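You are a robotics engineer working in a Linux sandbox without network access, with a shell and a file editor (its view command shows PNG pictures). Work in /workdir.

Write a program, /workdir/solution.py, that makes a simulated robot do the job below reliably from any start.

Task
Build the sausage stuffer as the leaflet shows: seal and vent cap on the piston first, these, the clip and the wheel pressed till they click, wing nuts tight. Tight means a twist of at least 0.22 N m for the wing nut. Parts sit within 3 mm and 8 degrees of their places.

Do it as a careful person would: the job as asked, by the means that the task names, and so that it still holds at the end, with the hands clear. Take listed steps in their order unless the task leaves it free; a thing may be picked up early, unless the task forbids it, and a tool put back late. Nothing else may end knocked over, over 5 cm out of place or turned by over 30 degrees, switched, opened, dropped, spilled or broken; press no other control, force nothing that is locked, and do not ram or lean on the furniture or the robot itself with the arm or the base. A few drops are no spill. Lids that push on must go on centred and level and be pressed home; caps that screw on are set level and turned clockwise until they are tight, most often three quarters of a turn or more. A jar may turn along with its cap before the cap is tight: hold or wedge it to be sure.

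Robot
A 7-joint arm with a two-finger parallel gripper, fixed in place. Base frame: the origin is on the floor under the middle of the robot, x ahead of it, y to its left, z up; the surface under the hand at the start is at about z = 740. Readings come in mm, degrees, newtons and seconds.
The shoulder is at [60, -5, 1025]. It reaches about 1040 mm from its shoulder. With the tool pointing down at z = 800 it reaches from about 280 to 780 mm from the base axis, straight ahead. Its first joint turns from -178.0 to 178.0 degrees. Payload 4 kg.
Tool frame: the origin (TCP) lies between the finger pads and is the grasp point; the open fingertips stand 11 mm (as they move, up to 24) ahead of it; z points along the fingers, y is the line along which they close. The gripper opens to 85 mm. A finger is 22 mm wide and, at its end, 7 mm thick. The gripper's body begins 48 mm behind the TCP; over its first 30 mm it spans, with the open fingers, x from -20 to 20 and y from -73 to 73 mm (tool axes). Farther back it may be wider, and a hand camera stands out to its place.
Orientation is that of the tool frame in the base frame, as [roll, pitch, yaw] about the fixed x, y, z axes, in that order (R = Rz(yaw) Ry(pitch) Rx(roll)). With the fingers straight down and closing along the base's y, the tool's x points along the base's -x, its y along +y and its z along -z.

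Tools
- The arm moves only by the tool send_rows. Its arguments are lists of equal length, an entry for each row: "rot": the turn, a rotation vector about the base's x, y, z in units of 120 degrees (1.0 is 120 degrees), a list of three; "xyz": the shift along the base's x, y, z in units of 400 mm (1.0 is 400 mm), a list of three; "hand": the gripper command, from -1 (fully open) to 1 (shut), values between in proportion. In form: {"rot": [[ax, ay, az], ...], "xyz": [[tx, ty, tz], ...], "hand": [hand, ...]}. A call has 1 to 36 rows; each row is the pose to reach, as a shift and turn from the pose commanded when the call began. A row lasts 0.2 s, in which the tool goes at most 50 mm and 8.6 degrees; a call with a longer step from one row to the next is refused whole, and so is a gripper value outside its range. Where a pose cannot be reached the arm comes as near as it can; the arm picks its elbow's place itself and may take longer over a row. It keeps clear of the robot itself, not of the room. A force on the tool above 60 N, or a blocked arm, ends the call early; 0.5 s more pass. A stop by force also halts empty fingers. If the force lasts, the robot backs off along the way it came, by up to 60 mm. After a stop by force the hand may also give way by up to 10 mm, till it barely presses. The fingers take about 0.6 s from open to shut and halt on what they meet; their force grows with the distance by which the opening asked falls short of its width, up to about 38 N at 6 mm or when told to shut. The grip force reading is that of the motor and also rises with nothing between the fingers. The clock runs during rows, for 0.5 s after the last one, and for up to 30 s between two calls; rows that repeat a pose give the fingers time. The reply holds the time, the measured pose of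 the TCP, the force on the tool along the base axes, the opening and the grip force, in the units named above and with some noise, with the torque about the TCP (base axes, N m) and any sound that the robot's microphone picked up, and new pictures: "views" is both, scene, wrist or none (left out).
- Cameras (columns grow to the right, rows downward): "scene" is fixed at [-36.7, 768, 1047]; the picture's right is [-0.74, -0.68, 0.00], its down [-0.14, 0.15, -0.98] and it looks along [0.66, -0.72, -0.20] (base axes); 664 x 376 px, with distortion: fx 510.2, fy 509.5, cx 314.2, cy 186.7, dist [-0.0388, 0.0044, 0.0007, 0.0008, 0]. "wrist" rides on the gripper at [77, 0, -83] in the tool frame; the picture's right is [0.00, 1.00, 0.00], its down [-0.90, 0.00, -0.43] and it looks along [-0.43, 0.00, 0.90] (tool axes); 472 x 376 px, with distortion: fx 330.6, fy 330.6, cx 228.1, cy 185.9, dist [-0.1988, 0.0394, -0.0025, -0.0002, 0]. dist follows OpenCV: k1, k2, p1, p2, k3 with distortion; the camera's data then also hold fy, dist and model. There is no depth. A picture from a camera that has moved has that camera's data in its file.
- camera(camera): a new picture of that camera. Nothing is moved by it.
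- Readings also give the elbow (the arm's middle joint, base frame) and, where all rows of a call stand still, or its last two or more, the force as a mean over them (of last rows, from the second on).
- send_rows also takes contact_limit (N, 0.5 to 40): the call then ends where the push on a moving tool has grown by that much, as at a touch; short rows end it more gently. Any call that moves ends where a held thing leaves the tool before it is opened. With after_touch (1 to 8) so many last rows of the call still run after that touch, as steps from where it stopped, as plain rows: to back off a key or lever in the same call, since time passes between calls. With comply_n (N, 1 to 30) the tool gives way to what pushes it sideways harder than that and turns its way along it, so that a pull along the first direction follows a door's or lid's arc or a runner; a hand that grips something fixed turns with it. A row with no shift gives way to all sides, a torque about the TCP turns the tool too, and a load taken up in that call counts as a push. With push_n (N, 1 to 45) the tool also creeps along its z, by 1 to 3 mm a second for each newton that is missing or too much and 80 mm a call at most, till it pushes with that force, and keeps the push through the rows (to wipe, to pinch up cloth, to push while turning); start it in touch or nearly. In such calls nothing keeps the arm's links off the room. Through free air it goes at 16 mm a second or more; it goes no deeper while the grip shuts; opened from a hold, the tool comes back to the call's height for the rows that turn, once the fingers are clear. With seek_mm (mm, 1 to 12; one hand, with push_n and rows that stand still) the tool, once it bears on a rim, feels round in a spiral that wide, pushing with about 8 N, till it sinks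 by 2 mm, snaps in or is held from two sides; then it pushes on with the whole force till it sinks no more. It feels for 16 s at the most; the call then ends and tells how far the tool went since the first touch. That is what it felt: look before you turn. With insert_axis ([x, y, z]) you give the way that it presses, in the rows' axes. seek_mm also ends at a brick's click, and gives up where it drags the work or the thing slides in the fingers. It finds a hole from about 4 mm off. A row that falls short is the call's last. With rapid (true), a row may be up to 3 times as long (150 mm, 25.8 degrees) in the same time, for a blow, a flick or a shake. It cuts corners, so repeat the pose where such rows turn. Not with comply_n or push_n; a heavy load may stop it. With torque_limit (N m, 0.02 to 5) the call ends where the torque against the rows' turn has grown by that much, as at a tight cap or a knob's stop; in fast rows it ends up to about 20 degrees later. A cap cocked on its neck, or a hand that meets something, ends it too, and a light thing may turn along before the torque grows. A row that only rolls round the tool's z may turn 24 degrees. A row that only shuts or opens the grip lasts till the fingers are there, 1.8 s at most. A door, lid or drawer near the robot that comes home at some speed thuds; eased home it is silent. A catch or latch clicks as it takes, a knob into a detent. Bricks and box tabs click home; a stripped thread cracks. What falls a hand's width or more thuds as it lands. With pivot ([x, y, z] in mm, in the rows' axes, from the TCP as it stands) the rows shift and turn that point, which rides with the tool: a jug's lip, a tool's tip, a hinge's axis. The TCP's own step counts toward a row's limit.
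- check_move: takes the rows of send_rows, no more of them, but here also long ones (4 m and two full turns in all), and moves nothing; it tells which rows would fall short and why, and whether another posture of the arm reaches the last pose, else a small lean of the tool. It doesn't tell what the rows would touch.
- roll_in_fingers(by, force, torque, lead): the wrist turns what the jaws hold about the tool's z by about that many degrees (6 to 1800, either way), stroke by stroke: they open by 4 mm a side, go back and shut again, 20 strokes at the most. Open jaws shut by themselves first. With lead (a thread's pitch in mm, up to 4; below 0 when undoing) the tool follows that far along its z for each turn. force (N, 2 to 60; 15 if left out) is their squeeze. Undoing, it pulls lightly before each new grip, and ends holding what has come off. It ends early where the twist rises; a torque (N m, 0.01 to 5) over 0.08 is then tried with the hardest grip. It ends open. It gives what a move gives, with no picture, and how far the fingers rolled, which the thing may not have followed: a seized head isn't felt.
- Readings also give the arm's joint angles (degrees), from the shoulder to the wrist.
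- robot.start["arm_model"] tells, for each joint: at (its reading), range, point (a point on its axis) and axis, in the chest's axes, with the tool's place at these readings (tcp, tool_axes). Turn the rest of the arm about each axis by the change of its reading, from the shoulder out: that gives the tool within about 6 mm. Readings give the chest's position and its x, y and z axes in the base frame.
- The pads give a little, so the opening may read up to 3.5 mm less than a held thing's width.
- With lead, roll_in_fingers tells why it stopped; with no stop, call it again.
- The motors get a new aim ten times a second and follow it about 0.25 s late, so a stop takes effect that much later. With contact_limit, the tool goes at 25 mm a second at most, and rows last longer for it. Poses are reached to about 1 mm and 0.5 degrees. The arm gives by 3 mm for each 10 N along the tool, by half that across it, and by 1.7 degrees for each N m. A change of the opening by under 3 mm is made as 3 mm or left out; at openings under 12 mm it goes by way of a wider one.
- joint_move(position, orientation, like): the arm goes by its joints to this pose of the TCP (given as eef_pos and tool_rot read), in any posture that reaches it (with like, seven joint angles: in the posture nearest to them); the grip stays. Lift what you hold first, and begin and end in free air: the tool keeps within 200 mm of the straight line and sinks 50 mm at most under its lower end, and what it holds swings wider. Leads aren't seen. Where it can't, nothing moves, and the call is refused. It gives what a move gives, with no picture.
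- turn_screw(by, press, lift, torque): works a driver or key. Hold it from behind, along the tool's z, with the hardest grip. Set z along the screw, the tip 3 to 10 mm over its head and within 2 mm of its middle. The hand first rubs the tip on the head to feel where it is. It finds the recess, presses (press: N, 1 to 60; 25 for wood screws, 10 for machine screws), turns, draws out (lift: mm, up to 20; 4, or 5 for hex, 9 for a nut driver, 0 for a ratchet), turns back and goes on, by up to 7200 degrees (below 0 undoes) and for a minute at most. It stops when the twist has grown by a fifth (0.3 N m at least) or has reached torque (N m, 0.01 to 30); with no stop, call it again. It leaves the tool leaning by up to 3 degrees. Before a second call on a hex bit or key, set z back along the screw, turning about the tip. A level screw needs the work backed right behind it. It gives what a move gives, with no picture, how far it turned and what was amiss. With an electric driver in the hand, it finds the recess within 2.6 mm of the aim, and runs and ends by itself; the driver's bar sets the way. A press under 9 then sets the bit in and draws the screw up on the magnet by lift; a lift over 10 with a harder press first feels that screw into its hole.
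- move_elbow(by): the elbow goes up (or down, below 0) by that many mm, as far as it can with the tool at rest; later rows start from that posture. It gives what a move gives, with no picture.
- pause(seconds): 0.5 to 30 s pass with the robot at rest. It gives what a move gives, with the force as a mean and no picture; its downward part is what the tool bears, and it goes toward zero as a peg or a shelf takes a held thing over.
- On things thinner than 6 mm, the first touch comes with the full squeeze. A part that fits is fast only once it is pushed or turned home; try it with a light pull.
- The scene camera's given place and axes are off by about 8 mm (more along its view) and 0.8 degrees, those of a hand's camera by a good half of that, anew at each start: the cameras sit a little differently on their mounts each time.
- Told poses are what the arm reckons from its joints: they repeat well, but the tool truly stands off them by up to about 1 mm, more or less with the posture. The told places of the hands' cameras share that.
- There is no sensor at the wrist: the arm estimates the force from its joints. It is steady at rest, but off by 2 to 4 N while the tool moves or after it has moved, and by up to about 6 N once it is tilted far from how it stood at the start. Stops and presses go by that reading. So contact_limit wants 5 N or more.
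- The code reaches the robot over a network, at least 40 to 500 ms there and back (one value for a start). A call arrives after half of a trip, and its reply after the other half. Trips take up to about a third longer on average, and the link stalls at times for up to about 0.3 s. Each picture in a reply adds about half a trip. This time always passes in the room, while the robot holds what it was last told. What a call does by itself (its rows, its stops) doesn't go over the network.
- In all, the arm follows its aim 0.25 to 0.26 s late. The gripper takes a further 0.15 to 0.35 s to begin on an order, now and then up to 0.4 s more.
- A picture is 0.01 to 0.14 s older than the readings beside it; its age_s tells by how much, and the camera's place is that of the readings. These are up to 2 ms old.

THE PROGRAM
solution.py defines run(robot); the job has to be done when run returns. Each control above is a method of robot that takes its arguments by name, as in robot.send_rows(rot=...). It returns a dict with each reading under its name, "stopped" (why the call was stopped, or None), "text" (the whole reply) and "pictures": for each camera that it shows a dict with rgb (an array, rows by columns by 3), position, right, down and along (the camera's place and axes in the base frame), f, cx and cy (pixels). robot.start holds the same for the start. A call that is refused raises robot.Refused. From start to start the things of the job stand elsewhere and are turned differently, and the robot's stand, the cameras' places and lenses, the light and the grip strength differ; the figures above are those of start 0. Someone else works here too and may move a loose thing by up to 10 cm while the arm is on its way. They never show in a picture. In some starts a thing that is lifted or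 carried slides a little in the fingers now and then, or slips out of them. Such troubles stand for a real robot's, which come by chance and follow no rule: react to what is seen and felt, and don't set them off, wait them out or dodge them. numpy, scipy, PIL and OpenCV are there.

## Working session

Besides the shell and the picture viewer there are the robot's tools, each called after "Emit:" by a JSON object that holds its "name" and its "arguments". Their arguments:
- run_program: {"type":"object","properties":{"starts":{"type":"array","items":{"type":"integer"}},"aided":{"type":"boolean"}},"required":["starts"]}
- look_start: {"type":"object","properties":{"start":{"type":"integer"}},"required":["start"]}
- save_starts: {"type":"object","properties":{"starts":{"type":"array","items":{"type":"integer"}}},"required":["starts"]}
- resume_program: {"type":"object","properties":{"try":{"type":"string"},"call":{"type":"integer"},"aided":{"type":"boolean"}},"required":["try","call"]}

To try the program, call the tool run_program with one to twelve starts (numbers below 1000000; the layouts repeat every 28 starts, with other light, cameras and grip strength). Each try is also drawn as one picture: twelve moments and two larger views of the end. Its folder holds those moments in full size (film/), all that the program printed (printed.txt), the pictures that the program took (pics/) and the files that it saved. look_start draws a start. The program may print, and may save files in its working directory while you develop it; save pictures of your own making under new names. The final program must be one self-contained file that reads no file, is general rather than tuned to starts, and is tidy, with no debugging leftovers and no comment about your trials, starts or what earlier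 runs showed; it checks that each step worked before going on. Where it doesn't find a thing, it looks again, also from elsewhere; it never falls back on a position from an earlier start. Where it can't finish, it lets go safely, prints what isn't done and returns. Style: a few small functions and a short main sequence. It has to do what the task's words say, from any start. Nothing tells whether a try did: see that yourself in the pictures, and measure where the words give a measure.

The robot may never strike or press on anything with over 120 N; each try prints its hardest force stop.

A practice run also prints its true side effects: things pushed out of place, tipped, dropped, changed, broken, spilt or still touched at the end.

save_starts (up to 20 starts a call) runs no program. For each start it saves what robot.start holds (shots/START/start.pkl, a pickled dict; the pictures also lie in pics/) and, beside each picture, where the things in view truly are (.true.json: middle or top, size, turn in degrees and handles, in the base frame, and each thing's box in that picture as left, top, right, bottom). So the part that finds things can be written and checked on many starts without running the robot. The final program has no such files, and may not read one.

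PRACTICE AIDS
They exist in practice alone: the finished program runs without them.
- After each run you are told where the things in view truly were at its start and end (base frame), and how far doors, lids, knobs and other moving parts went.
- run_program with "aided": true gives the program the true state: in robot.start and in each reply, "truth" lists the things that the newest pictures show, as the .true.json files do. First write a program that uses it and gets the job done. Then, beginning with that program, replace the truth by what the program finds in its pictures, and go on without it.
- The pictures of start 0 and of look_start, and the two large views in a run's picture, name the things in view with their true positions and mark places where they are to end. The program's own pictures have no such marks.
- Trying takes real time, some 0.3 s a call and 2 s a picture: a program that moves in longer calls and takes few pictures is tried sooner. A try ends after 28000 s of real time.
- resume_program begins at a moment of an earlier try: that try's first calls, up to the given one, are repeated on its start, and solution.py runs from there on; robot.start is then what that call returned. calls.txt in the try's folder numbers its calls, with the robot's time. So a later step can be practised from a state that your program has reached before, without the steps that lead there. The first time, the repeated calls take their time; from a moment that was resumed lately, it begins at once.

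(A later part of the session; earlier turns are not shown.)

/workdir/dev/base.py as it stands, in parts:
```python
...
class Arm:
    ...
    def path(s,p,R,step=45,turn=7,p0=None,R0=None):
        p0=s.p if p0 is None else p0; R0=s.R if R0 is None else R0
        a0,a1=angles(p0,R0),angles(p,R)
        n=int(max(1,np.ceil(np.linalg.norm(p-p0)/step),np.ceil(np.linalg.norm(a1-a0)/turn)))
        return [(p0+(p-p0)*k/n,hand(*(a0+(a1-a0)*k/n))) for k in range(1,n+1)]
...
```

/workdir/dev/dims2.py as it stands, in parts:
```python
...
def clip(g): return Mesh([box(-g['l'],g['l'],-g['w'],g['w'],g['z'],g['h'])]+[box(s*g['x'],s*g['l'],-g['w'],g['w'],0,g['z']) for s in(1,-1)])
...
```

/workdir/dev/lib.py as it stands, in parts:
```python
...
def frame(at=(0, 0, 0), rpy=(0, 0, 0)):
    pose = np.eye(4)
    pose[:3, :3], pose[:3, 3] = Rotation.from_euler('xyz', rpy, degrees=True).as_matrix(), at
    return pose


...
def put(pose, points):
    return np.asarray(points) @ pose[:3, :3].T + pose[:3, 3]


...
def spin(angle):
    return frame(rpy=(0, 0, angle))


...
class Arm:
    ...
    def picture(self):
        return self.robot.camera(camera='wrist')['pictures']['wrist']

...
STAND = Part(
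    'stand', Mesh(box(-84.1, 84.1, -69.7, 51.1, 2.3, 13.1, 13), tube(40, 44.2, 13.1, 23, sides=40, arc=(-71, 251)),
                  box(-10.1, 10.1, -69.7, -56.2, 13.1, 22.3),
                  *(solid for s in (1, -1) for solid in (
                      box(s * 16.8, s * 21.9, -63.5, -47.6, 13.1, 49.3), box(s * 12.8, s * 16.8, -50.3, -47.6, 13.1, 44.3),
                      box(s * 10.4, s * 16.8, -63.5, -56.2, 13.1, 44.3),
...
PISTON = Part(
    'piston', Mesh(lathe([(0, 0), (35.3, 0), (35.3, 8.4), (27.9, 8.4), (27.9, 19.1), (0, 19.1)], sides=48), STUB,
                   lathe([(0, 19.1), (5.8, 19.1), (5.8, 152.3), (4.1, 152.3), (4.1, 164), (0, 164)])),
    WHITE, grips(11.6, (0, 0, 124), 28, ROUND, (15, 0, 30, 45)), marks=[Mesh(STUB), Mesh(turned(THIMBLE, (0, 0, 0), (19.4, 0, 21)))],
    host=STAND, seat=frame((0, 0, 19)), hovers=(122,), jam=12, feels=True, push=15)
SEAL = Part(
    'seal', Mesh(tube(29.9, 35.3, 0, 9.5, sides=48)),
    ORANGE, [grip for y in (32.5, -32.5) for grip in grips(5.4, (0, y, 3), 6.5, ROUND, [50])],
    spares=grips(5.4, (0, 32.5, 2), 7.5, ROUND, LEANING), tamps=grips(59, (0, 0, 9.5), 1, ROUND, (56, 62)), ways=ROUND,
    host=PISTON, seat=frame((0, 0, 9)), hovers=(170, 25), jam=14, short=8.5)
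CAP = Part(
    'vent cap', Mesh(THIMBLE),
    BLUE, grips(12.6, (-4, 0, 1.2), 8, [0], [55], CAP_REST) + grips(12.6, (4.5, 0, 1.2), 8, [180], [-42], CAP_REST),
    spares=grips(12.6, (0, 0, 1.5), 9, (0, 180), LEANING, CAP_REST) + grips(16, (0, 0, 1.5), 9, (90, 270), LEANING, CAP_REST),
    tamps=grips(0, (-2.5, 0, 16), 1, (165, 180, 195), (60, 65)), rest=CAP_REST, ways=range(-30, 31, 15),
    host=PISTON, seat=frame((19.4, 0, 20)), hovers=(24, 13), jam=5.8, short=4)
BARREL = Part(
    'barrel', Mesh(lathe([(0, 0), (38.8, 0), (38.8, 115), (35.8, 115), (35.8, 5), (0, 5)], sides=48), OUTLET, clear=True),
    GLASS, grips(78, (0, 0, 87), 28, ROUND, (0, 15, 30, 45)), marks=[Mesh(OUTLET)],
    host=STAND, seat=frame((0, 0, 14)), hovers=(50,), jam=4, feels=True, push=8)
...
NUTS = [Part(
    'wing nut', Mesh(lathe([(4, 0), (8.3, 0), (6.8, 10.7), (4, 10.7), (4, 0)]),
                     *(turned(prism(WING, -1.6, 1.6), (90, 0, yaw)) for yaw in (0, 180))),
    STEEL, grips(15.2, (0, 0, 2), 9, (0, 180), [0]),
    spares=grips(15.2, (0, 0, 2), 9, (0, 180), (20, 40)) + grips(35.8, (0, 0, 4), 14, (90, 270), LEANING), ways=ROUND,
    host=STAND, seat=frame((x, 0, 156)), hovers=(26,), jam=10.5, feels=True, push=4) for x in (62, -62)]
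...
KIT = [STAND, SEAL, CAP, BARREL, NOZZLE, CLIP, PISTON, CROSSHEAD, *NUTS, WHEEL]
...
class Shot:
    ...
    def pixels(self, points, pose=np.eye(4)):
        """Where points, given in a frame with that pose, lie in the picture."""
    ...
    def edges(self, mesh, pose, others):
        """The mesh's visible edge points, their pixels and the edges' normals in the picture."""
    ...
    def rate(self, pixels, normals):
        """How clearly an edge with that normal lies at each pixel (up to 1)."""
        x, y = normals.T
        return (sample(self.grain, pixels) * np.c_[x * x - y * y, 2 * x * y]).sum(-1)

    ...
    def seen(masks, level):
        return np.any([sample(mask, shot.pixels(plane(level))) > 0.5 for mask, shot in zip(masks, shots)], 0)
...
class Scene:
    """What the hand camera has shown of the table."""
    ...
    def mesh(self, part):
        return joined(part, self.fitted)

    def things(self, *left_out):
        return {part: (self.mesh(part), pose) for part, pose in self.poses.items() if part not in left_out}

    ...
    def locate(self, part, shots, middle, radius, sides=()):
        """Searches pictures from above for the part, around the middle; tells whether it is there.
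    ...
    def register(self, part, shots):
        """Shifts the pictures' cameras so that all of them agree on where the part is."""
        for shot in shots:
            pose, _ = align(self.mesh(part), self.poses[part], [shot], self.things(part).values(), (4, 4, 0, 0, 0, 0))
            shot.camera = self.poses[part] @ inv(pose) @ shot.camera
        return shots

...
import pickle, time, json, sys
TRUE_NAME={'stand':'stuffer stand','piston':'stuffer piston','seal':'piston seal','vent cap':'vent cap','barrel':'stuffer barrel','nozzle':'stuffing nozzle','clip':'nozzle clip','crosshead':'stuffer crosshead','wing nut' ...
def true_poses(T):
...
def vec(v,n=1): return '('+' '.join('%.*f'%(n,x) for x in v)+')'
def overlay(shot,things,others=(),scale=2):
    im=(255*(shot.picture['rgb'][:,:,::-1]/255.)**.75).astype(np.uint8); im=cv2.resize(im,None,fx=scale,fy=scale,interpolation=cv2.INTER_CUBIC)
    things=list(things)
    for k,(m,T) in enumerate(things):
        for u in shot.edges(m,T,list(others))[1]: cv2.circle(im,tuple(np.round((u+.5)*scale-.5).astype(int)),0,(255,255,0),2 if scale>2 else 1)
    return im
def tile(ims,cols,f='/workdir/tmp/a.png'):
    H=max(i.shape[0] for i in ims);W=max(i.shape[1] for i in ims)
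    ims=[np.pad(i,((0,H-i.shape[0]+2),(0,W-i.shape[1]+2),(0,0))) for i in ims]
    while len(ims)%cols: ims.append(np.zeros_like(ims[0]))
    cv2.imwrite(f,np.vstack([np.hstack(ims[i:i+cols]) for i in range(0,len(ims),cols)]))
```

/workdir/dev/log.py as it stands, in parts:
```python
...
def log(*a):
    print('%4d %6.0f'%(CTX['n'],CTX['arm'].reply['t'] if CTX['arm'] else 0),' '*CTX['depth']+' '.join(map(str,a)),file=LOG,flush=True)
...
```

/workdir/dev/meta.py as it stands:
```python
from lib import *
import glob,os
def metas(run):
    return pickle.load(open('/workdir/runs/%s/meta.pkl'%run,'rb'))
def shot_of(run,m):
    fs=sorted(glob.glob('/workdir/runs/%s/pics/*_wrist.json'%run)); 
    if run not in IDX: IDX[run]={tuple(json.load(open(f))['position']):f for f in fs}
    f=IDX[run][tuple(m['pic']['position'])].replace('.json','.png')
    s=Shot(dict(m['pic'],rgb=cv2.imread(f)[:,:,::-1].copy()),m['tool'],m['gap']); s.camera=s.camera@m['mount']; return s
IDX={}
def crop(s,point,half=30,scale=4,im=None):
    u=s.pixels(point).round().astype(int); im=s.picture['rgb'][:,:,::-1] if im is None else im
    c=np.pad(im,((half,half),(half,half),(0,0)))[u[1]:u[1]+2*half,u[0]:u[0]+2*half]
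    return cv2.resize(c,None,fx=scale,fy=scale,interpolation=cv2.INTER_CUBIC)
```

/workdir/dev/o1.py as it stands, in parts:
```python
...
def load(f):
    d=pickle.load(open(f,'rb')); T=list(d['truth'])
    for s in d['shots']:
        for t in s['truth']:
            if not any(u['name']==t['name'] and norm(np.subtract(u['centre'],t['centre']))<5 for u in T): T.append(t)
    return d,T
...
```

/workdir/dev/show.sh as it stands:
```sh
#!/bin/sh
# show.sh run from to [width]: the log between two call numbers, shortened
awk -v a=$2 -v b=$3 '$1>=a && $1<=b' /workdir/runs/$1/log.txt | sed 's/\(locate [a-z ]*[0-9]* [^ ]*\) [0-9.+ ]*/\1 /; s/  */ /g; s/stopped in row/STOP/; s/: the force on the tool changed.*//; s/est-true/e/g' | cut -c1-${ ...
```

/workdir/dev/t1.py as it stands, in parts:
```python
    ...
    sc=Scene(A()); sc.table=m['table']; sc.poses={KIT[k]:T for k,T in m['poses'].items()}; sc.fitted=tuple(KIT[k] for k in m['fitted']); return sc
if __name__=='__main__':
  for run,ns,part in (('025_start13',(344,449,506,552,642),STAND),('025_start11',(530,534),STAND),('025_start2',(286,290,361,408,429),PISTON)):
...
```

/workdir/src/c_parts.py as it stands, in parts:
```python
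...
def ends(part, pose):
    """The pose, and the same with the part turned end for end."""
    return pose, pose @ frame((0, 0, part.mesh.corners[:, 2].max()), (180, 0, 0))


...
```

View /workdir/tmp/a.png

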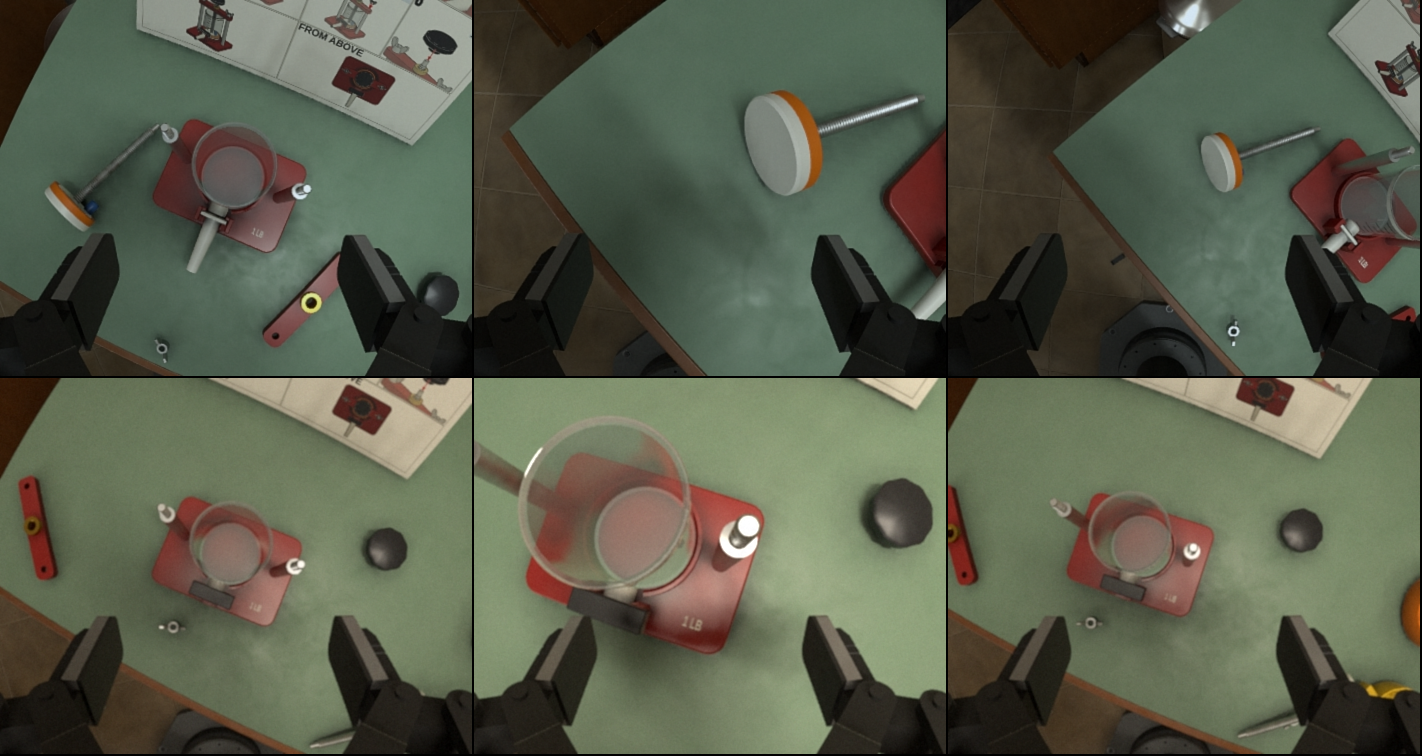

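```bash
cd /workdir/dev; cat t1.py; cat > bench.py <<'E'
# fallen parts: cases from the logged runs
from meta import *
import lib
def cases(runs):
    out=[]
    for run in runs:
        M=metas(run); seen={}
        for i,m in enumerate(M):
            for k in m['upset']:
                part=KIT[k]
                if k in m['fitted'] or m['part']==k or part is STAND or m['gap']<80: continue
                ts=[t for t in m['truth'] if t['name']==TRUE_NAME[part.name] and 735<t['centre'][2]<850]
                if part in NUTS:
                    o=NUTS[1-NUTS.index(part)]; ko=KIT.index(o)
                    if ko in m['poses']: ts=[t for t in ts if norm(m['poses'][ko][:2,3]-t['centre'][:2])>20]
                    if len(ts)!=1: continue
                if not ts: continue
                t=ts[0]; s=shot_of(run,m); c=np.array(t['centre']); u=s.pixels(c)
                tilt=np.degrees(np.arccos(-s.camera[2,2]))
                if abs(u[0]-228)>150 or not 50<u[1]<250 or tilt>42: continue
                key=(k,tuple(np.round(c/6)),round(t['tilt']/10))
                if seen.get(key,0)>=2: continue
                seen[key]=seen.get(key,0)+1; out.append((run,i,k,t))
    return out
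def scene(run,m):
    sc=Scene(None); sc.table=m['table']; sc.poses={KIT[k]:T for k,T in m['poses'].items()}; sc.fitted=tuple(KIT[k] for k in m['fitted']); sc.upset={KIT[k] for k in m['upset']}
    return sc
def judge(part,pose,t):
    e=norm(put(pose,part.mesh.bounds.mean(0))-t['centre']); tilt=np.degrees(np.arccos(np.clip(pose[2,2],-1,1))); d=abs(tilt-t['tilt'])
    if part in (SEAL,BARREL,CAP): d=min(d,abs(180-tilt-t['tilt']))
    if part is PISTON and e>8: e=min(e,norm(put(pose,(0,0,82))-t['centre']))
    return e,d
if __name__=='__main__':
    runs=sorted(os.path.basename(os.path.dirname(f)) for f in glob.glob('/workdir/runs/04[0-9]*/meta.pkl')+glob.glob('/workdir/runs/039*/meta.pkl'))
    C=cases(runs); pickle.dump(C,open('/workdir/tmp/cases.pkl','wb'))
    from collections import Counter
    print(len(C),sorted(Counter((KIT[k].name,int(round(t['tilt']/10)*10)) for _,_,k,t in C).items()))
E
python3 bench.py
```

```text
from meta import *
import lib
class A: pass
def scene_of(m):
    sc=Scene(A()); sc.table=m['table']; sc.poses={KIT[k]:T for k,T in m['poses'].items()}; sc.fitted=tuple(KIT[k] for k in m['fitted']); return sc
if __name__=='__main__':
  for run,ns,part in (('025_start13',(344,449,506,552,642),STAND),('025_start11',(530,534),STAND),('025_start2',(286,290,361,408,429),PISTON)):
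    M=metas(run)
    for m in M:
        if m['n'] in ns:
            s=shot_of(run,m); sc=scene_of(m); t=time.time()
            mid=sc.poses[part][:3,3]
            c=[(round(f,2),round(align(sc.mesh(part),p,[s],sc.things(part).values())[1],2)) for p,f in spot(part,[s],sc.things(part).values(),sc.table,mid,130,[SEAL,CAP]*(part is PISTON))]
            r=sc.locate(part,[s],mid,130); print(run,m['n'],r,fmt(sc.poses[part]),np.array(c).tolist(),'%.1f'%(time.time()-t))
  run='025_start2'; M=metas(run); ns=[m['n'] for m in M]
  for n in (127,226,280,301,355,373,423,441):
    k=ns.index(n); sh=[shot_of(run,m) for m in M[k-2:k+1]]; sc=scene_of(M[k]); print(n,fmt(orient(PISTON,sc.poses[PISTON],sh,sc.things(PISTON,CAP).values())))
304 [(('barrel', 0), 9), (('barrel', 10), 2), (('barrel', 90), 30), (('barrel', 110), 2), (('barrel', 170), 2), (('barrel', 180), 17), (('clip', 0), 4), (('clip', 90), 4), (('clip', 180), 4), (('crosshead', 0), 2), (('crosshead', 10), 2), (('nozzle', 10), 2), (('nozzle', 90), 12), (('piston', 0), 2), (('piston', 100), 10), (('seal', 0), 16), (('seal', 160), 4), (('seal', 170), 2), (('seal', 180), 8), (('vent cap', 90), 30), (('vent cap', 180), 8), (('wheel', 30), 2), (('wing nut', 0), 46), (('wing nut', 60), 2), (('wing nut', 100), 78), (('wing nut', 120), 4)]/workdir/dev/bench.py:19: RuntimeWarning: invalid value encountered in arccos
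  tilt=np.degrees(np.arccos(-s.camera[2,2]))
```

```bash
cd /workdir/dev; export OMP_NUM_THREADS=1 OPENBLAS_NUM_THREADS=1; cat > b1.py <<'E'
from bench import *
import warnings; warnings.filterwarnings('ignore')
from multiprocessing import Pool
from collections import defaultdict
exec(open(sys.argv[1]).read()) if len(sys.argv)>1 and sys.argv[1]!='-' else 0
C=pickle.load(open('/workdir/tmp/cases.pkl','rb')); C=[c for j,c in enumerate(C) if KIT[c[2]] not in NUTS or c[3]['tilt'] not in (0,98) or j%4==0]
if len(sys.argv)>2: C=[c for c in C if KIT[c[2]].name in sys.argv[2].split(',')]
MS={}
def one(c):
    run,i,k,t=c; m=MS.setdefault(run,metas(run))[i]; sc=scene(run,m); part=KIT[k]; s=shot_of(run,m); t0=time.process_time()
    r=sc.locate(part,[s],np.array(t['centre'])+(40,-30,0),130)
    return (judge(part,sc.poses[part],t) if r else None),time.process_time()-t0
if __name__=='__main__':
    cv2.setNumThreads(1); R=Pool(2).map(one,C,4); S=defaultdict(lambda:[0,0,0]); bad=[]
    for c,(r,dt) in zip(C,R):
        key=KIT[c[2]].name,int(round(c[3]['tilt']/10)*10); k=1 if r is None else 0 if r[0]<9 and r[1]<25 else 2; S[key][k]+=1
        if k: bad.append('%s #%d n%d %s %s %d: %s'%(c[0][1:].replace('_start','/'),c[1],metas(c[0])[c[1]]['n'],key[0],vec(c[3]['centre'],0),c[3]['tilt'],'none' if r is None else vec(r,0)))
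    print('right/none/wrong',np.sum(list(S.values()),0),'cpu %.1f max %.1f'%(np.mean([r[1] for r in R]),max(r[1] for r in R))); print('; '.join('%s %d: %d/%d/%d'%(*k,*v) for k,v in sorted(S.items()))); print('\n'.join(bad))
E
time python3 b1.py
```

```text
right/none/wrong [133  46  33] cpu 0.9 max 4.1
barrel 0: 5/4/0; barrel 10: 0/2/0; barrel 90: 13/7/10; barrel 110: 0/2/0; barrel 170: 0/2/0; barrel 180: 4/10/3; clip 0: 4/0/0; clip 90: 2/1/1; clip 180: 3/0/1; crosshead 0: 2/0/0; crosshead 10: 0/0/2; nozzle 10: 2/0/0; nozzle 90: 0/2/10; piston 0: 2/0/0; piston 100: 3/7/0; seal 0: 16/0/0; seal 160: 0/3/1; seal 170: 0/1/1; seal 180: 4/4/0; vent cap 90: 29/0/1; vent cap 180: 7/1/0; wheel 30: 2/0/0; wing nut 0: 13/0/0; wing nut 60: 0/0/2; wing nut 100: 18/0/1; wing nut 120: 4/0/0
39/21 #55 n400 nozzle (503 419 751) 90: (2 82)
39/21 #56 n403 nozzle (503 419 751) 90: (2 82)
39/21 #60 n440 nozzle (480 458 751) 90: (2 82)
39/21 #61 n445 nozzle (480 458 751) 90: (2 82)
39/22 #96 n679 barrel (838 -67 776) 90: none
39/22 #97 n684 barrel (838 -67 776) 90: none
39/22 #99 n705 barrel (714 -67 798) 180: none
39/22 #100 n709 barrel (714 -67 798) 180: (10 0)
39/22 #108 n772 barrel (590 258 817) 170: none
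39/22 #109 n777 barrel (590 258 817) 170: none
39/25 #78 n578 nozzle (586 263 763) 90: none
39/25 #79 n581 nozzle (586 263 763) 90: (13 82)
40/0 #111 n731 barrel (609 194 811) 0: none
40/0 #115 n757 nozzle (478 164 751) 90: none
40/0 #116 n761 nozzle (478 164 751) 90: (0 82)
40/0 #121 n801 nozzle (511 364 751) 90: (1 82)
40/0 #122 n806 nozzle (511 364 751) 90: (1 82)
40/0 #135 n880 clip (372 251 748) 90: none
40/0 #136 n883 clip (372 251 748) 90: (3 90)
40/0 #172 n1142 crosshead (532 66 759) 7: (9 173)
40/0 #173 n1147 crosshead (532 66 759) 7: (10 173)
40/19 #25 n133 seal (622 264 770) 160: none
40/19 #26 n137 seal (622 264 770) 160: none
41/0 #16 n70 wing nut (534 179 752) 61: (6 37)
41/0 #17 n75 wing nut (534 179 752) 61: (7 37)
42/0 #24 n115 wing nut (491 212 747) 98: (5 98)
45/1 #80 n519 barrel (707 -260 808) 107: none
45/1 #81 n525 barrel (707 -260 808) 107: none
45/13 #138 n909 barrel (608 299 811) 0: none
45/13 #215 n1322 piston (492 22 761) 102: none
45/13 #216 n1325 piston (492 22 761) 102: none
45/15 #56 n360 vent cap (452 0 748) 180: none
45/15 #150 n925 barrel (497 214 776) 90: none
45/15 #153 n958 barrel (523 46 775) 90: (10 0)
45/15 #154 n962 barrel (523 46 775) 90: (10 0)
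45/15 #168 n1058 barrel (514 41 798) 180: none
45/15 #169 n1062 barrel (514 41 798) 180: none
45/19 #25 n133 seal (646 280 769) 163: (27 17)
45/19 #26 n138 seal (646 280 769) 163: none
45/2 #97 n620 barrel (686 -104 776) 90: (16 0)
45/2 #103 n659 barrel (699 -82 775) 90: (10 0)
45/2 #109 n701 barrel (636 -10 797) 0: none
45/2 #116 n756 barrel (575 229 811) 0: none
45/2 #193 n1172 piston (529 374 761) 102: none
45/2 #221 n1283 piston (439 425 761) 102: none
45/2 #222 n1287 piston (439 425 761) 102: none
45/22 #122 n666 barrel (806 -14 776) 90: (10 0)
45/22 #129 n687 barrel (806 -14 776) 90: (10 0)
45/22 #138 n734 barrel (739 -46 776) 90: none
45/22 #143 n761 barrel (690 -59 798) 180: none
45/22 #154 n843 barrel (633 482 775) 90: (10 0)
45/22 #155 n848 barrel (633 482 775) 90: (10 0)
45/25 #48 n252 seal (516 187 754) 180: none
45/25 #53 n295 seal (515 186 754) 180: none
45/26 #25 n128 seal (656 273 753) 166: (10 14)
45/26 #26 n133 seal (656 273 753) 166: none
45/26 #42 n250 seal (596 111 754) 180: none
45/26 #47 n289 seal (593 109 754) 180: none
45/4 #71 n481 vent cap (554 34 746) 90: (4 90)
45/4 #104 n710 barrel (679 577 776) 90: none
45/4 #105 n716 barrel (679 577 776) 90: none
45/4 #108 n744 barrel (596 68 798) 180: none
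45/4 #109 n748 barrel (596 68 798) 180: (11 0)
45/4 #114 n784 barrel (604 79 798) 180: none
45/4 #120 n825 barrel (492 473 776) 90: (10 0)
45/4 #121 n830 barrel (492 473 776) 90: none
45/4 #130 n905 barrel (603 79 798) 180: none
45/4 #137 n966 barrel (486 467 776) 90: (10 0)
45/4 #193 n1435 barrel (603 81 798) 180: none
45/4 #199 n1478 barrel (599 71 798) 180: none
45/4 #200 n1482 barrel (599 71 798) 180: (10 0)
45/4 #214 n1586 barrel (550 254 812) 180: none
45/4 #221 n1623 nozzle (359 326 751) 90: (1 82)
45/4 #222 n1626 nozzle (359 326 751) 90: (1 82)
45/4 #246 n1754 clip (403 324 748) 180: (2 180)
45/4 #301 n1938 piston (447 126 761) 102: none
45/4 #302 n1941 piston (447 126 761) 102: none
45/8 #132 n872 barrel (561 352 817) 12: none
45/8 #133 n875 barrel (561 352 817) 12: none
real	1m44.299s
user	3m20.717s
sys	0m4.823s
```

```bash
cd /workdir; dev/show.sh 045_start4 690 1590 150 | grep "locate barrel\|TROUBLE\|set_down\|DROPPED\|upend\|confirm\|SIGHT" | cut -c1-140; cd dev; cat > t21.py <<'E'
from bench import *
ims=[]
for run,idx in (('045_start4',(104,108,109,110,111,112)),('045_start15',(150,168,169))):
    M=metas(run)
    for i in idx: ims.append(shot_of(run,M[i]).picture['rgb'][:,:,::-1])
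tile(ims,3)
E
python3 t21.py
```

```text
 697 1316 DROPPED barrel 0.00 [550.3 495.0 1097.8 | 179.8 -14.8 39.8]
 697 1316 TROUBLE let go gap 84.2
 705 1328 locate barrel 0.46+0.33 [736.1 578.5 778.8 | 9.3 -90.0 0.0] e (1.2 -13.2 2.8) yaw 9/105 tilt 90
 721 1356 locate barrel 0.59+0.28 NOT FOUND
 721 1356 upend 
 731 1401 set_down [595.3 71.3 740.0 | 0.0 0.0 150.0]
 744 1428 locate barrel 0.36 NOT FOUND
 748 1433 locate barrel 0.49+0.27 [594.1 73.1 740.0 | 0.0 0.0 -173.9] e (-2.5 10.5 -0.5) yaw -174/-174 tilt 180
 763 1464 locate barrel 0.49+0.27 [593.8 73.7 739.2 | 0.0 -0.7 157.8] e (0.5 10.5 -1.3) yaw 158/-174 tilt 180
 763 1464 upend 
 772 1506 set_down [596.0 72.5 855.0 | 180.0 0.0 -65.0]
 784 1533 locate barrel 0.36 NOT FOUND
 788 1538 locate barrel 0.47+0.45 [597.7 76.6 740.0 | 0.0 0.0 63.0] e (-1.4 -4.9 -0.5) yaw 63/-67 tilt 180
 803 1570 locate barrel 0.48+0.42 [597.9 75.3 738.9 | 0.0 0.4 69.1] e (-0.8 -5.3 -1.6) yaw 69/-67 tilt 180
 803 1570 upend 
 811 1614 set_down [453.7 428.2 778.8 | 90.0 55.0 150.0]
 825 1643 locate barrel 0.56+0.21 [458.3 424.9 778.8 | -120.8 -90.0 0.0] e (-9.0 4.1 2.8) yaw -121/150 tilt 90
 841 1675 locate barrel 0.48+0.23 [458.5 424.9 778.8 | -120.5 -90.0 0.0] e (-9.0 4.2 2.8) yaw -120/150 tilt 90
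 841 1675 upend 
 850 1717 set_down [543.5 481.4 778.8 | 0.0 -90.0 0.0]
 862 1738 locate barrel 0.58+0.26 [538.6 475.5 778.8 | 0.1 -90.0 0.0] e (-0.9 -2.1 2.8) yaw 0/90 tilt 90
 878 1770 locate barrel 0.36 [538.5 476.0 778.8 | 0.3 -90.0 0.0] e (-1.0 -1.8 2.8) yaw 0/90 tilt 90
 878 1770 upend 
 893 1820 set_down [598.0 70.5 740.0 | 0.0 0.0 180.0]
 905 1845 locate barrel 0.36 NOT FOUND
 909 1850 locate barrel 0.47+0.44 [597.4 75.6 740.0 | 0.0 0.0 156.1] e (-3.4 1.5 -0.5) yaw 156/-38 tilt 180
 924 1881 locate barrel 0.47+0.41 [598.3 74.2 739.1 | -0.1 0.2 60.7] e (0.1 -7.3 -1.3) yaw 61/-38 tilt 180
 924 1881 upend 
 934 1928 set_down [428.5 480.0 778.8 | 90.0 55.0 90.0]
 961 1967 locate barrel 0.59+0.28 [542.5 470.4 778.8 | -0.6 -90.0 0.0] e (-1.0 -1.5 2.8) yaw -1/89 tilt 90
 977 2000 locate barrel 0.38 [542.4 470.5 778.8 | -0.5 -90.0 0.0] e (-1.1 -1.4 2.8) yaw -1/89 tilt 90
 977 2000 upend 
 990 2048 set_down [598.0 70.5 740.0 | 0.0 0.0 180.0]
 998 2067 TROUBLE the barrel keeps lying the wrong way gap 85.3
1006 2078 locate barrel 0.35 NOT FOUND
1010 2084 locate barrel 0.48+0.42 [669.8 97.6 778.8 | 13.8 -90.0 0.0] e (12.3 -0.5 -19.2) yaw 14/-38 tilt 180
1025 2114 locate barrel 0.47+0.45 [598.4 73.3 740.0 | 0.0 0.0 63.7] e (0.3 -8.1 -0.5) yaw 64/-38 tilt 180
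1025 2114 upend 
1036 2161 set_down [428.5 480.0 778.8 | 90.0 55.0 90.0]
1063 2201 locate barrel 0.57+0.26 [428.1 473.7 778.8 | 179.4 -90.0 0.0] e (-0.3 8.5 3.8) yaw 179/89 tilt 90
1079 2233 locate barrel 0.38 [428.4 473.8 778.8 | 179.5 -90.0 0.0] e (-0.0 8.7 3.8) yaw 179/89 tilt 90
1079 2233 upend 
1090 2279 set_down [598.0 70.5 740.0 | 0.0 0.0 180.0]
1103 2305 locate barrel 0.36 NOT FOUND
1107 2310 locate barrel 0.45+0.48 [596.6 76.5 740.0 | 0.0 0.0 168.5] e (-4.3 1.8 -0.5) yaw 168/-37 tilt 180
1122 2340 locate barrel 0.45+0.43 [595.9 76.1 739.2 | 0.3 -0.8 149.4] e (-2.5 0.6 -1.3) yaw 149/-37 tilt 180
1122 2340 upend 
1136 2370 set_down [428.5 480.0 778.8 | 90.0 55.0 90.0]
1163 2410 locate barrel 0.58+0.27 [542.3 473.4 778.8 | 0.2 -90.0 0.0] e (-1.2 -2.2 3.8) yaw 0/90 tilt 90
1179 2442 locate barrel 0.38 [542.2 473.3 778.8 | 0.1 -90.0 0.0] e (-1.3 -2.3 3.8) yaw 0/90 tilt 90
1179 2442 upend 
1190 2488 set_down [598.0 70.5 740.0 | 0.0 0.0 180.0]
1202 2513 locate barrel 0.36 NOT FOUND
1206 2519 locate barrel 0.47+0.45 [597.6 76.0 740.0 | 0.0 0.0 153.7] e (-3.0 0.8 -0.5) yaw 154/-38 tilt 180
1221 2550 locate barrel 0.47+0.41 [598.2 74.4 740.0 | 0.0 0.0 145.4] e (-1.7 -1.1 -0.5) yaw 145/-38 tilt 180
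1221 2550 upend 
1238 2604 set_down [428.5 480.0 778.8 | 90.0 55.0 90.0]
1265 2643 locate barrel 0.58+0.25 [428.5 472.9 778.8 | -179.9 -90.0 0.0] e (-0.0 9.4 2.8) yaw -180/90 tilt 90
1281 2675 locate barrel 0.38 [428.5 472.9 778.8 | -179.8 -90.0 0.0] e (-0.0 9.5 2.8) yaw -180/90 tilt 90
1281 2675 upend 
1293 2722 set_down [598.0 70.5 740.0 | 0.0 0.0 180.0]
1306 2749 locate barrel 0.36 NOT FOUND
1310 2754 locate barrel 0.48+0.35 [597.0 74.9 740.0 | 0.0 0.0 168.8] e (-4.0 1.3 -0.5) yaw 169/-38 tilt 180
1325 2785 locate barrel 0.48+0.41 [597.7 73.1 739.5 | 0.5 -0.6 61.3] e (0.6 -9.3 -1.0) yaw 61/-38 tilt 180
1325 2785 upend 
1331 2826 TROUBLE the hand met something gap 85.3
1338 2839 locate barrel 0.34 NOT FOUND
1342 2844 locate barrel 0.47+0.45 [597.6 73.8 740.0 | 0.0 0.0 66.0] e (0.6 -7.4 -0.5) yaw 66/-37 tilt 180
1357 2875 locate barrel 0.47+0.44 [597.7 72.5 740.0 | 0.0 0.0 63.7] e (0.6 -8.9 -0.5) yaw 64/-37 tilt 180
1357 2875 upend 
1366 2921 set_down [428.5 480.0 778.8 | 90.0 55.0 90.0]
1393 2960 locate barrel 0.58+0.26 [543.3 474.4 778.8 | 0.4 -90.0 0.0] e (-0.1 -2.4 3.8) yaw 0/91 tilt 90
1409 2992 locate barrel 0.38 [543.1 474.6 778.8 | 0.3 -90.0 0.0] e (-0.4 -2.2 3.8) yaw 0/91 tilt 90
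1409 2992 upend 
1422 3038 set_down [598.0 70.5 740.0 | 0.0 0.0 180.0]
1435 3064 locate barrel 0.36 NOT FOUND
1439 3069 locate barrel 0.48+0.45 [597.5 77.1 740.0 | 0.0 0.0 -15.2] e (-6.9 -9.1 -0.5) yaw -15/-37 tilt 180
1454 3100 locate barrel 0.48+0.45 [598.2 75.6 739.5 | 0.3 -0.2 -167.6] e (-5.9 0.3 -1.0) yaw -168/-37 tilt 180
1454 3100 upend 
1466 3148 set_down [598.0 76.0 740.0 | 0.0 0.0 0.0]
1478 3173 locate barrel 0.33 NOT FOUND
1482 3178 locate barrel 0.48+0.26 [596.6 75.7 740.0 | 0.0 0.0 167.0] e (-1.2 10.0 -0.5) yaw 167/-179 tilt 180
1497 3209 locate barrel 0.48+0.27 [597.1 75.5 739.2 | 0.2 -0.2 152.4] e (0.9 9.4 -1.4) yaw 152/-179 tilt 180
1497 3209 upend 
1508 3253 set_down [596.0 72.5 855.0 | 180.0 0.0 -65.0]
1520 3281 locate barrel 0.37 NOT FOUND
1524 3286 locate barrel 0.47+0.44 [596.3 78.7 740.0 | 0.0 0.0 157.9] e (-4.7 2.7 -0.5) yaw 158/-64 tilt 180
1539 3317 locate barrel 0.47+0.45 [595.9 77.7 740.0 | 0.0 0.0 146.6] e (-4.1 1.2 -0.5) yaw 147/-64 tilt 180
1539 3317 upend 
1571 3398 SIGHT barrel px 1.6 old e (-8.2 1.8 -0.0) yaw -85/-140 tilt 180 fit e (-9.0 1.8 -0.0) yaw -85/-140 tilt 180
1585 3419 confirm barrel [0.0 0.0 14.0 | 0.0 0.0 0.0]
```

View /workdir/tmp/a.png

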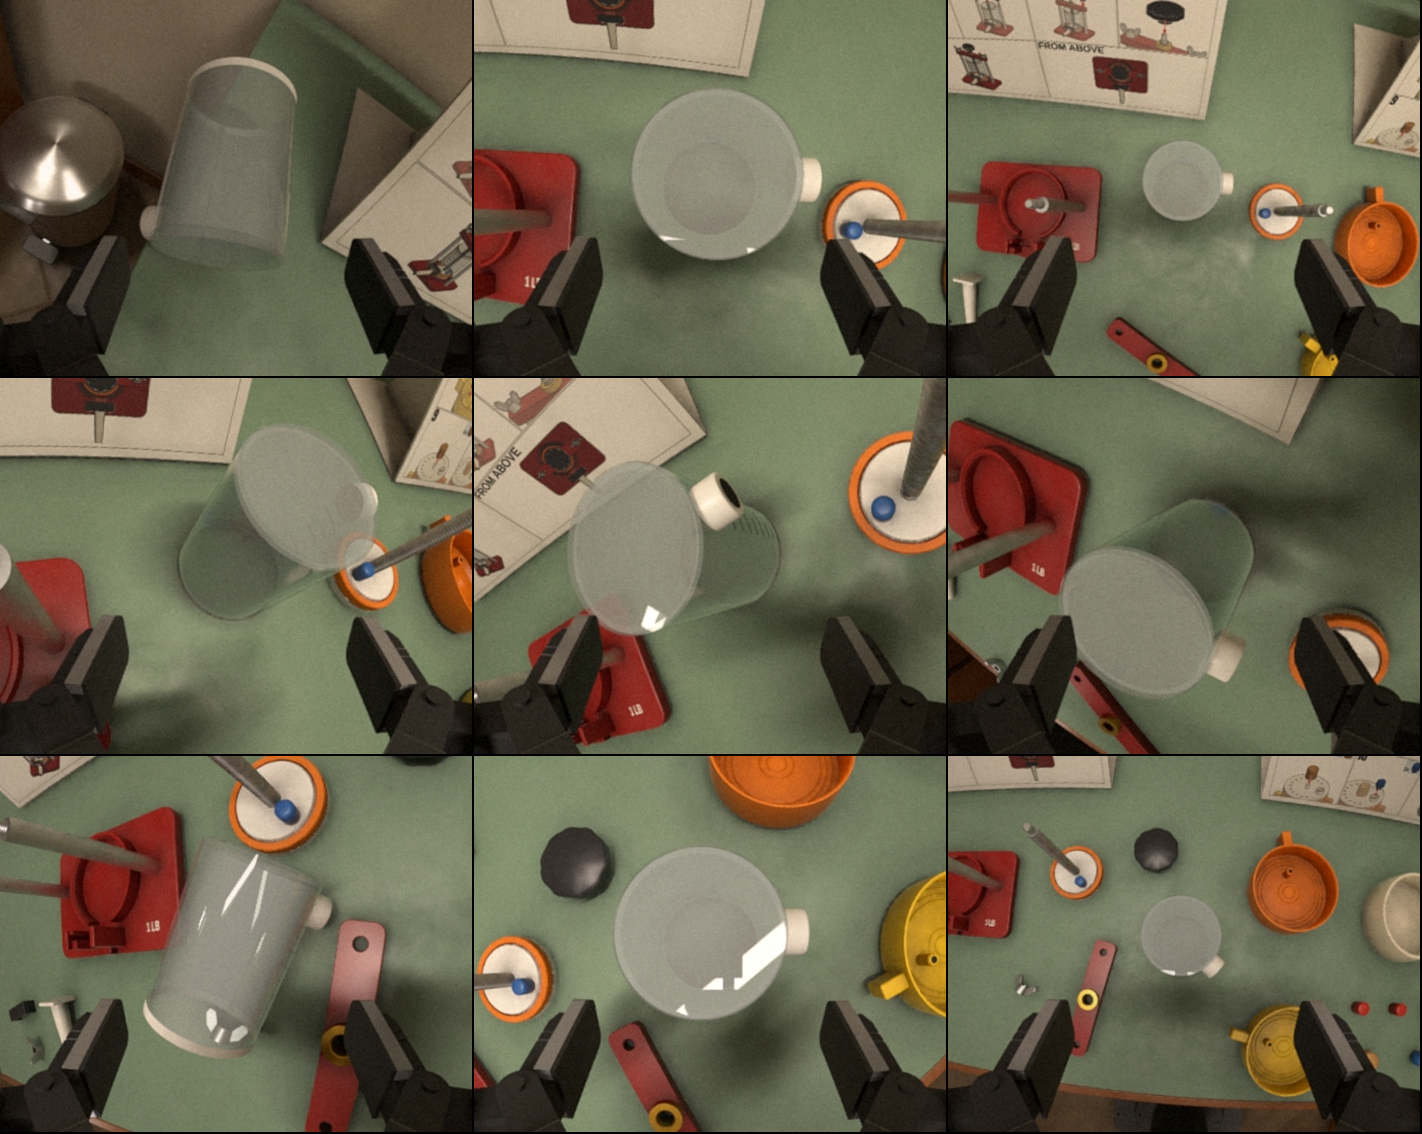

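```bash
cd /workdir/dev; export OMP_NUM_THREADS=1 OPENBLAS_NUM_THREADS=1; cat > t22.py <<'E'
from bench import *
import warnings,re; warnings.filterwarnings('ignore')
def sets():
    out=[]
    for f in sorted(glob.glob('/workdir/runs/04*/log.txt')):
        run=f.split('/')[-2]; L=open(f).read().split('\n'); M=None
        for j,l in enumerate(L):
            if 'upend' in l:
                n=int(l.split()[0]); M=M or metas(run); i=[m['n'] for m in M].index(n)
                k=j-1
                while '[' not in L[k] or 'locate barrel' not in L[k]: k-=1
                v=list(map(float,re.search(r'\[(.*?)\]',L[k]).group(1).replace('|','').split())); out.append((run,i,frame(v[:3],v[3:])))
    return out
if __name__=='__main__':
  S=sets(); pickle.dump(S,open('/workdir/tmp/upends.pkl','wb')); ims=[]
  for q,(run,i,pose) in enumerate(S):
    M=metas(run); sc=scene(run,M[i]); sc.poses[BARREL]=pose; shots=sc.register(BARREL,[shot_of(run,m) for m in M[i-3:i+1]]); others=sc.things(BARREL).values()
    def merit(mark,pose):
        seen=[(shot,*shot.edges(mark,pose,[(BARREL.mesh,pose),*others])[1:]) for shot in shots]
        return sum((shot.rate(p[None],n)-.25).sum() for shot,p,n in seen if len(p))
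    t=[t for t in M[i-3]['truth'] if t['name']=='stuffer barrel'][0]; r=[]
    for e in ends(BARREL,pose):
        ms=[merit(BARREL.marks[0],e@spin(a)) for a in range(0,360,3)]; r.append((max(ms),e@spin(3*np.argmax(ms))))
    print(q,run,M[i]['n'],'tilt',t['tilt'],'est %.0f'%np.degrees(np.arccos(pose[2,2])),'merits %.0f %.0f'%(r[0][0],r[1][0]))
    if run=='045_start4' and M[i]['n'] in (841,1079):
        for s in shots: ims.append(cv2.resize(overlay(s,[(BARREL.marks[0],r[0][1]),(BARREL.marks[0],r[1][1]),(BARREL.mesh,pose)]),None,fx=.5,fy=.5,interpolation=cv2.INTER_AREA))
  tile(ims,4)
E
python3 t22.py | awk '{printf "%s; ",$0}'
```

```text
0 040_start0 689 tilt 0 est 0 merits 71 -24; 1 045_start1 530 tilt 107 est 90 merits -32 -33; 2 045_start1 553 tilt 107 est 90 merits -18 -31; 3 045_start1 578 tilt 107 est 90 merits -7 -15; 4 045_start1 603 tilt 107 est 90 merits -13 -18; 5 045_start13 825 tilt 90 est 90 merits 149 -23; 6 045_start13 865 tilt 0 est 0 merits 59 -1; 7 045_start15 930 tilt 90 est 90 merits 20 -8; 8 045_start15 971 tilt 90 est 90 merits -43 -19; 9 045_start15 1003 tilt 90 est 90 merits -6 -18; 10 045_start15 1039 tilt 90 est 90 merits -3 -5; 11 045_start2 639 tilt 90 est 90 merits 13 -5; 12 045_start2 673 tilt 90 est 90 merits -23 -25; 13 045_start2 712 tilt 0 est 0 merits 70 -18; 14 045_start22 710 tilt 90 est 90 merits 7 -4; 15 045_start22 744 tilt 90 est 90 merits -15 -9; 16 045_start22 779 tilt 180 est 0 merits -3 61; 17 045_start22 820 tilt 90 est 90 merits -7 -14; 18 045_start22 857 tilt 90 est 90 merits -28 -12; 19 045_start22 895 tilt 90 est 90 merits 24 9; 20 045_start4 721 tilt 90 est 90 merits -18 -41; 21 045_start4 763 tilt 180 est 1 merits -2 36; 22 045_start4 803 tilt 180 est 0 merits -1 34; 23 045_start4 841 tilt 90 est 90 merits -29 -28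; 24 045_start4 878 tilt 90 est 90 merits 3 -28; 25 045_start4 924 tilt 180 est 0 merits 6 16; 26 045_start4 977 tilt 90 est 90 merits -6 -27; 27 045_start4 1025 tilt 180 est 0 merits 9 64; 28 045_start4 1079 tilt 90 est 90 merits -31 -24; 29 045_start4 1122 tilt 180 est 1 merits -2 3; 30 045_start4 1179 tilt 90 est 90 merits -1 -30; 31 045_start4 1221 tilt 180 est 0 merits -2 32; 32 045_start4 1281 tilt 90 est 90 merits -31 -23; 33 045_start4 1325 tilt 180 est 1 merits 2 -5; 34 045_start4 1357 tilt 180 est 0 merits -1 4; 35 045_start4 1409 tilt 90 est 90 merits -4 -35; 36 045_start4 1454 tilt 180 est 0 merits -12 -28; 37 045_start4 1497 tilt 180 est 0 merits 2 63; 38 045_start4 1539 tilt 180 est 0 merits 5 -15; 
```

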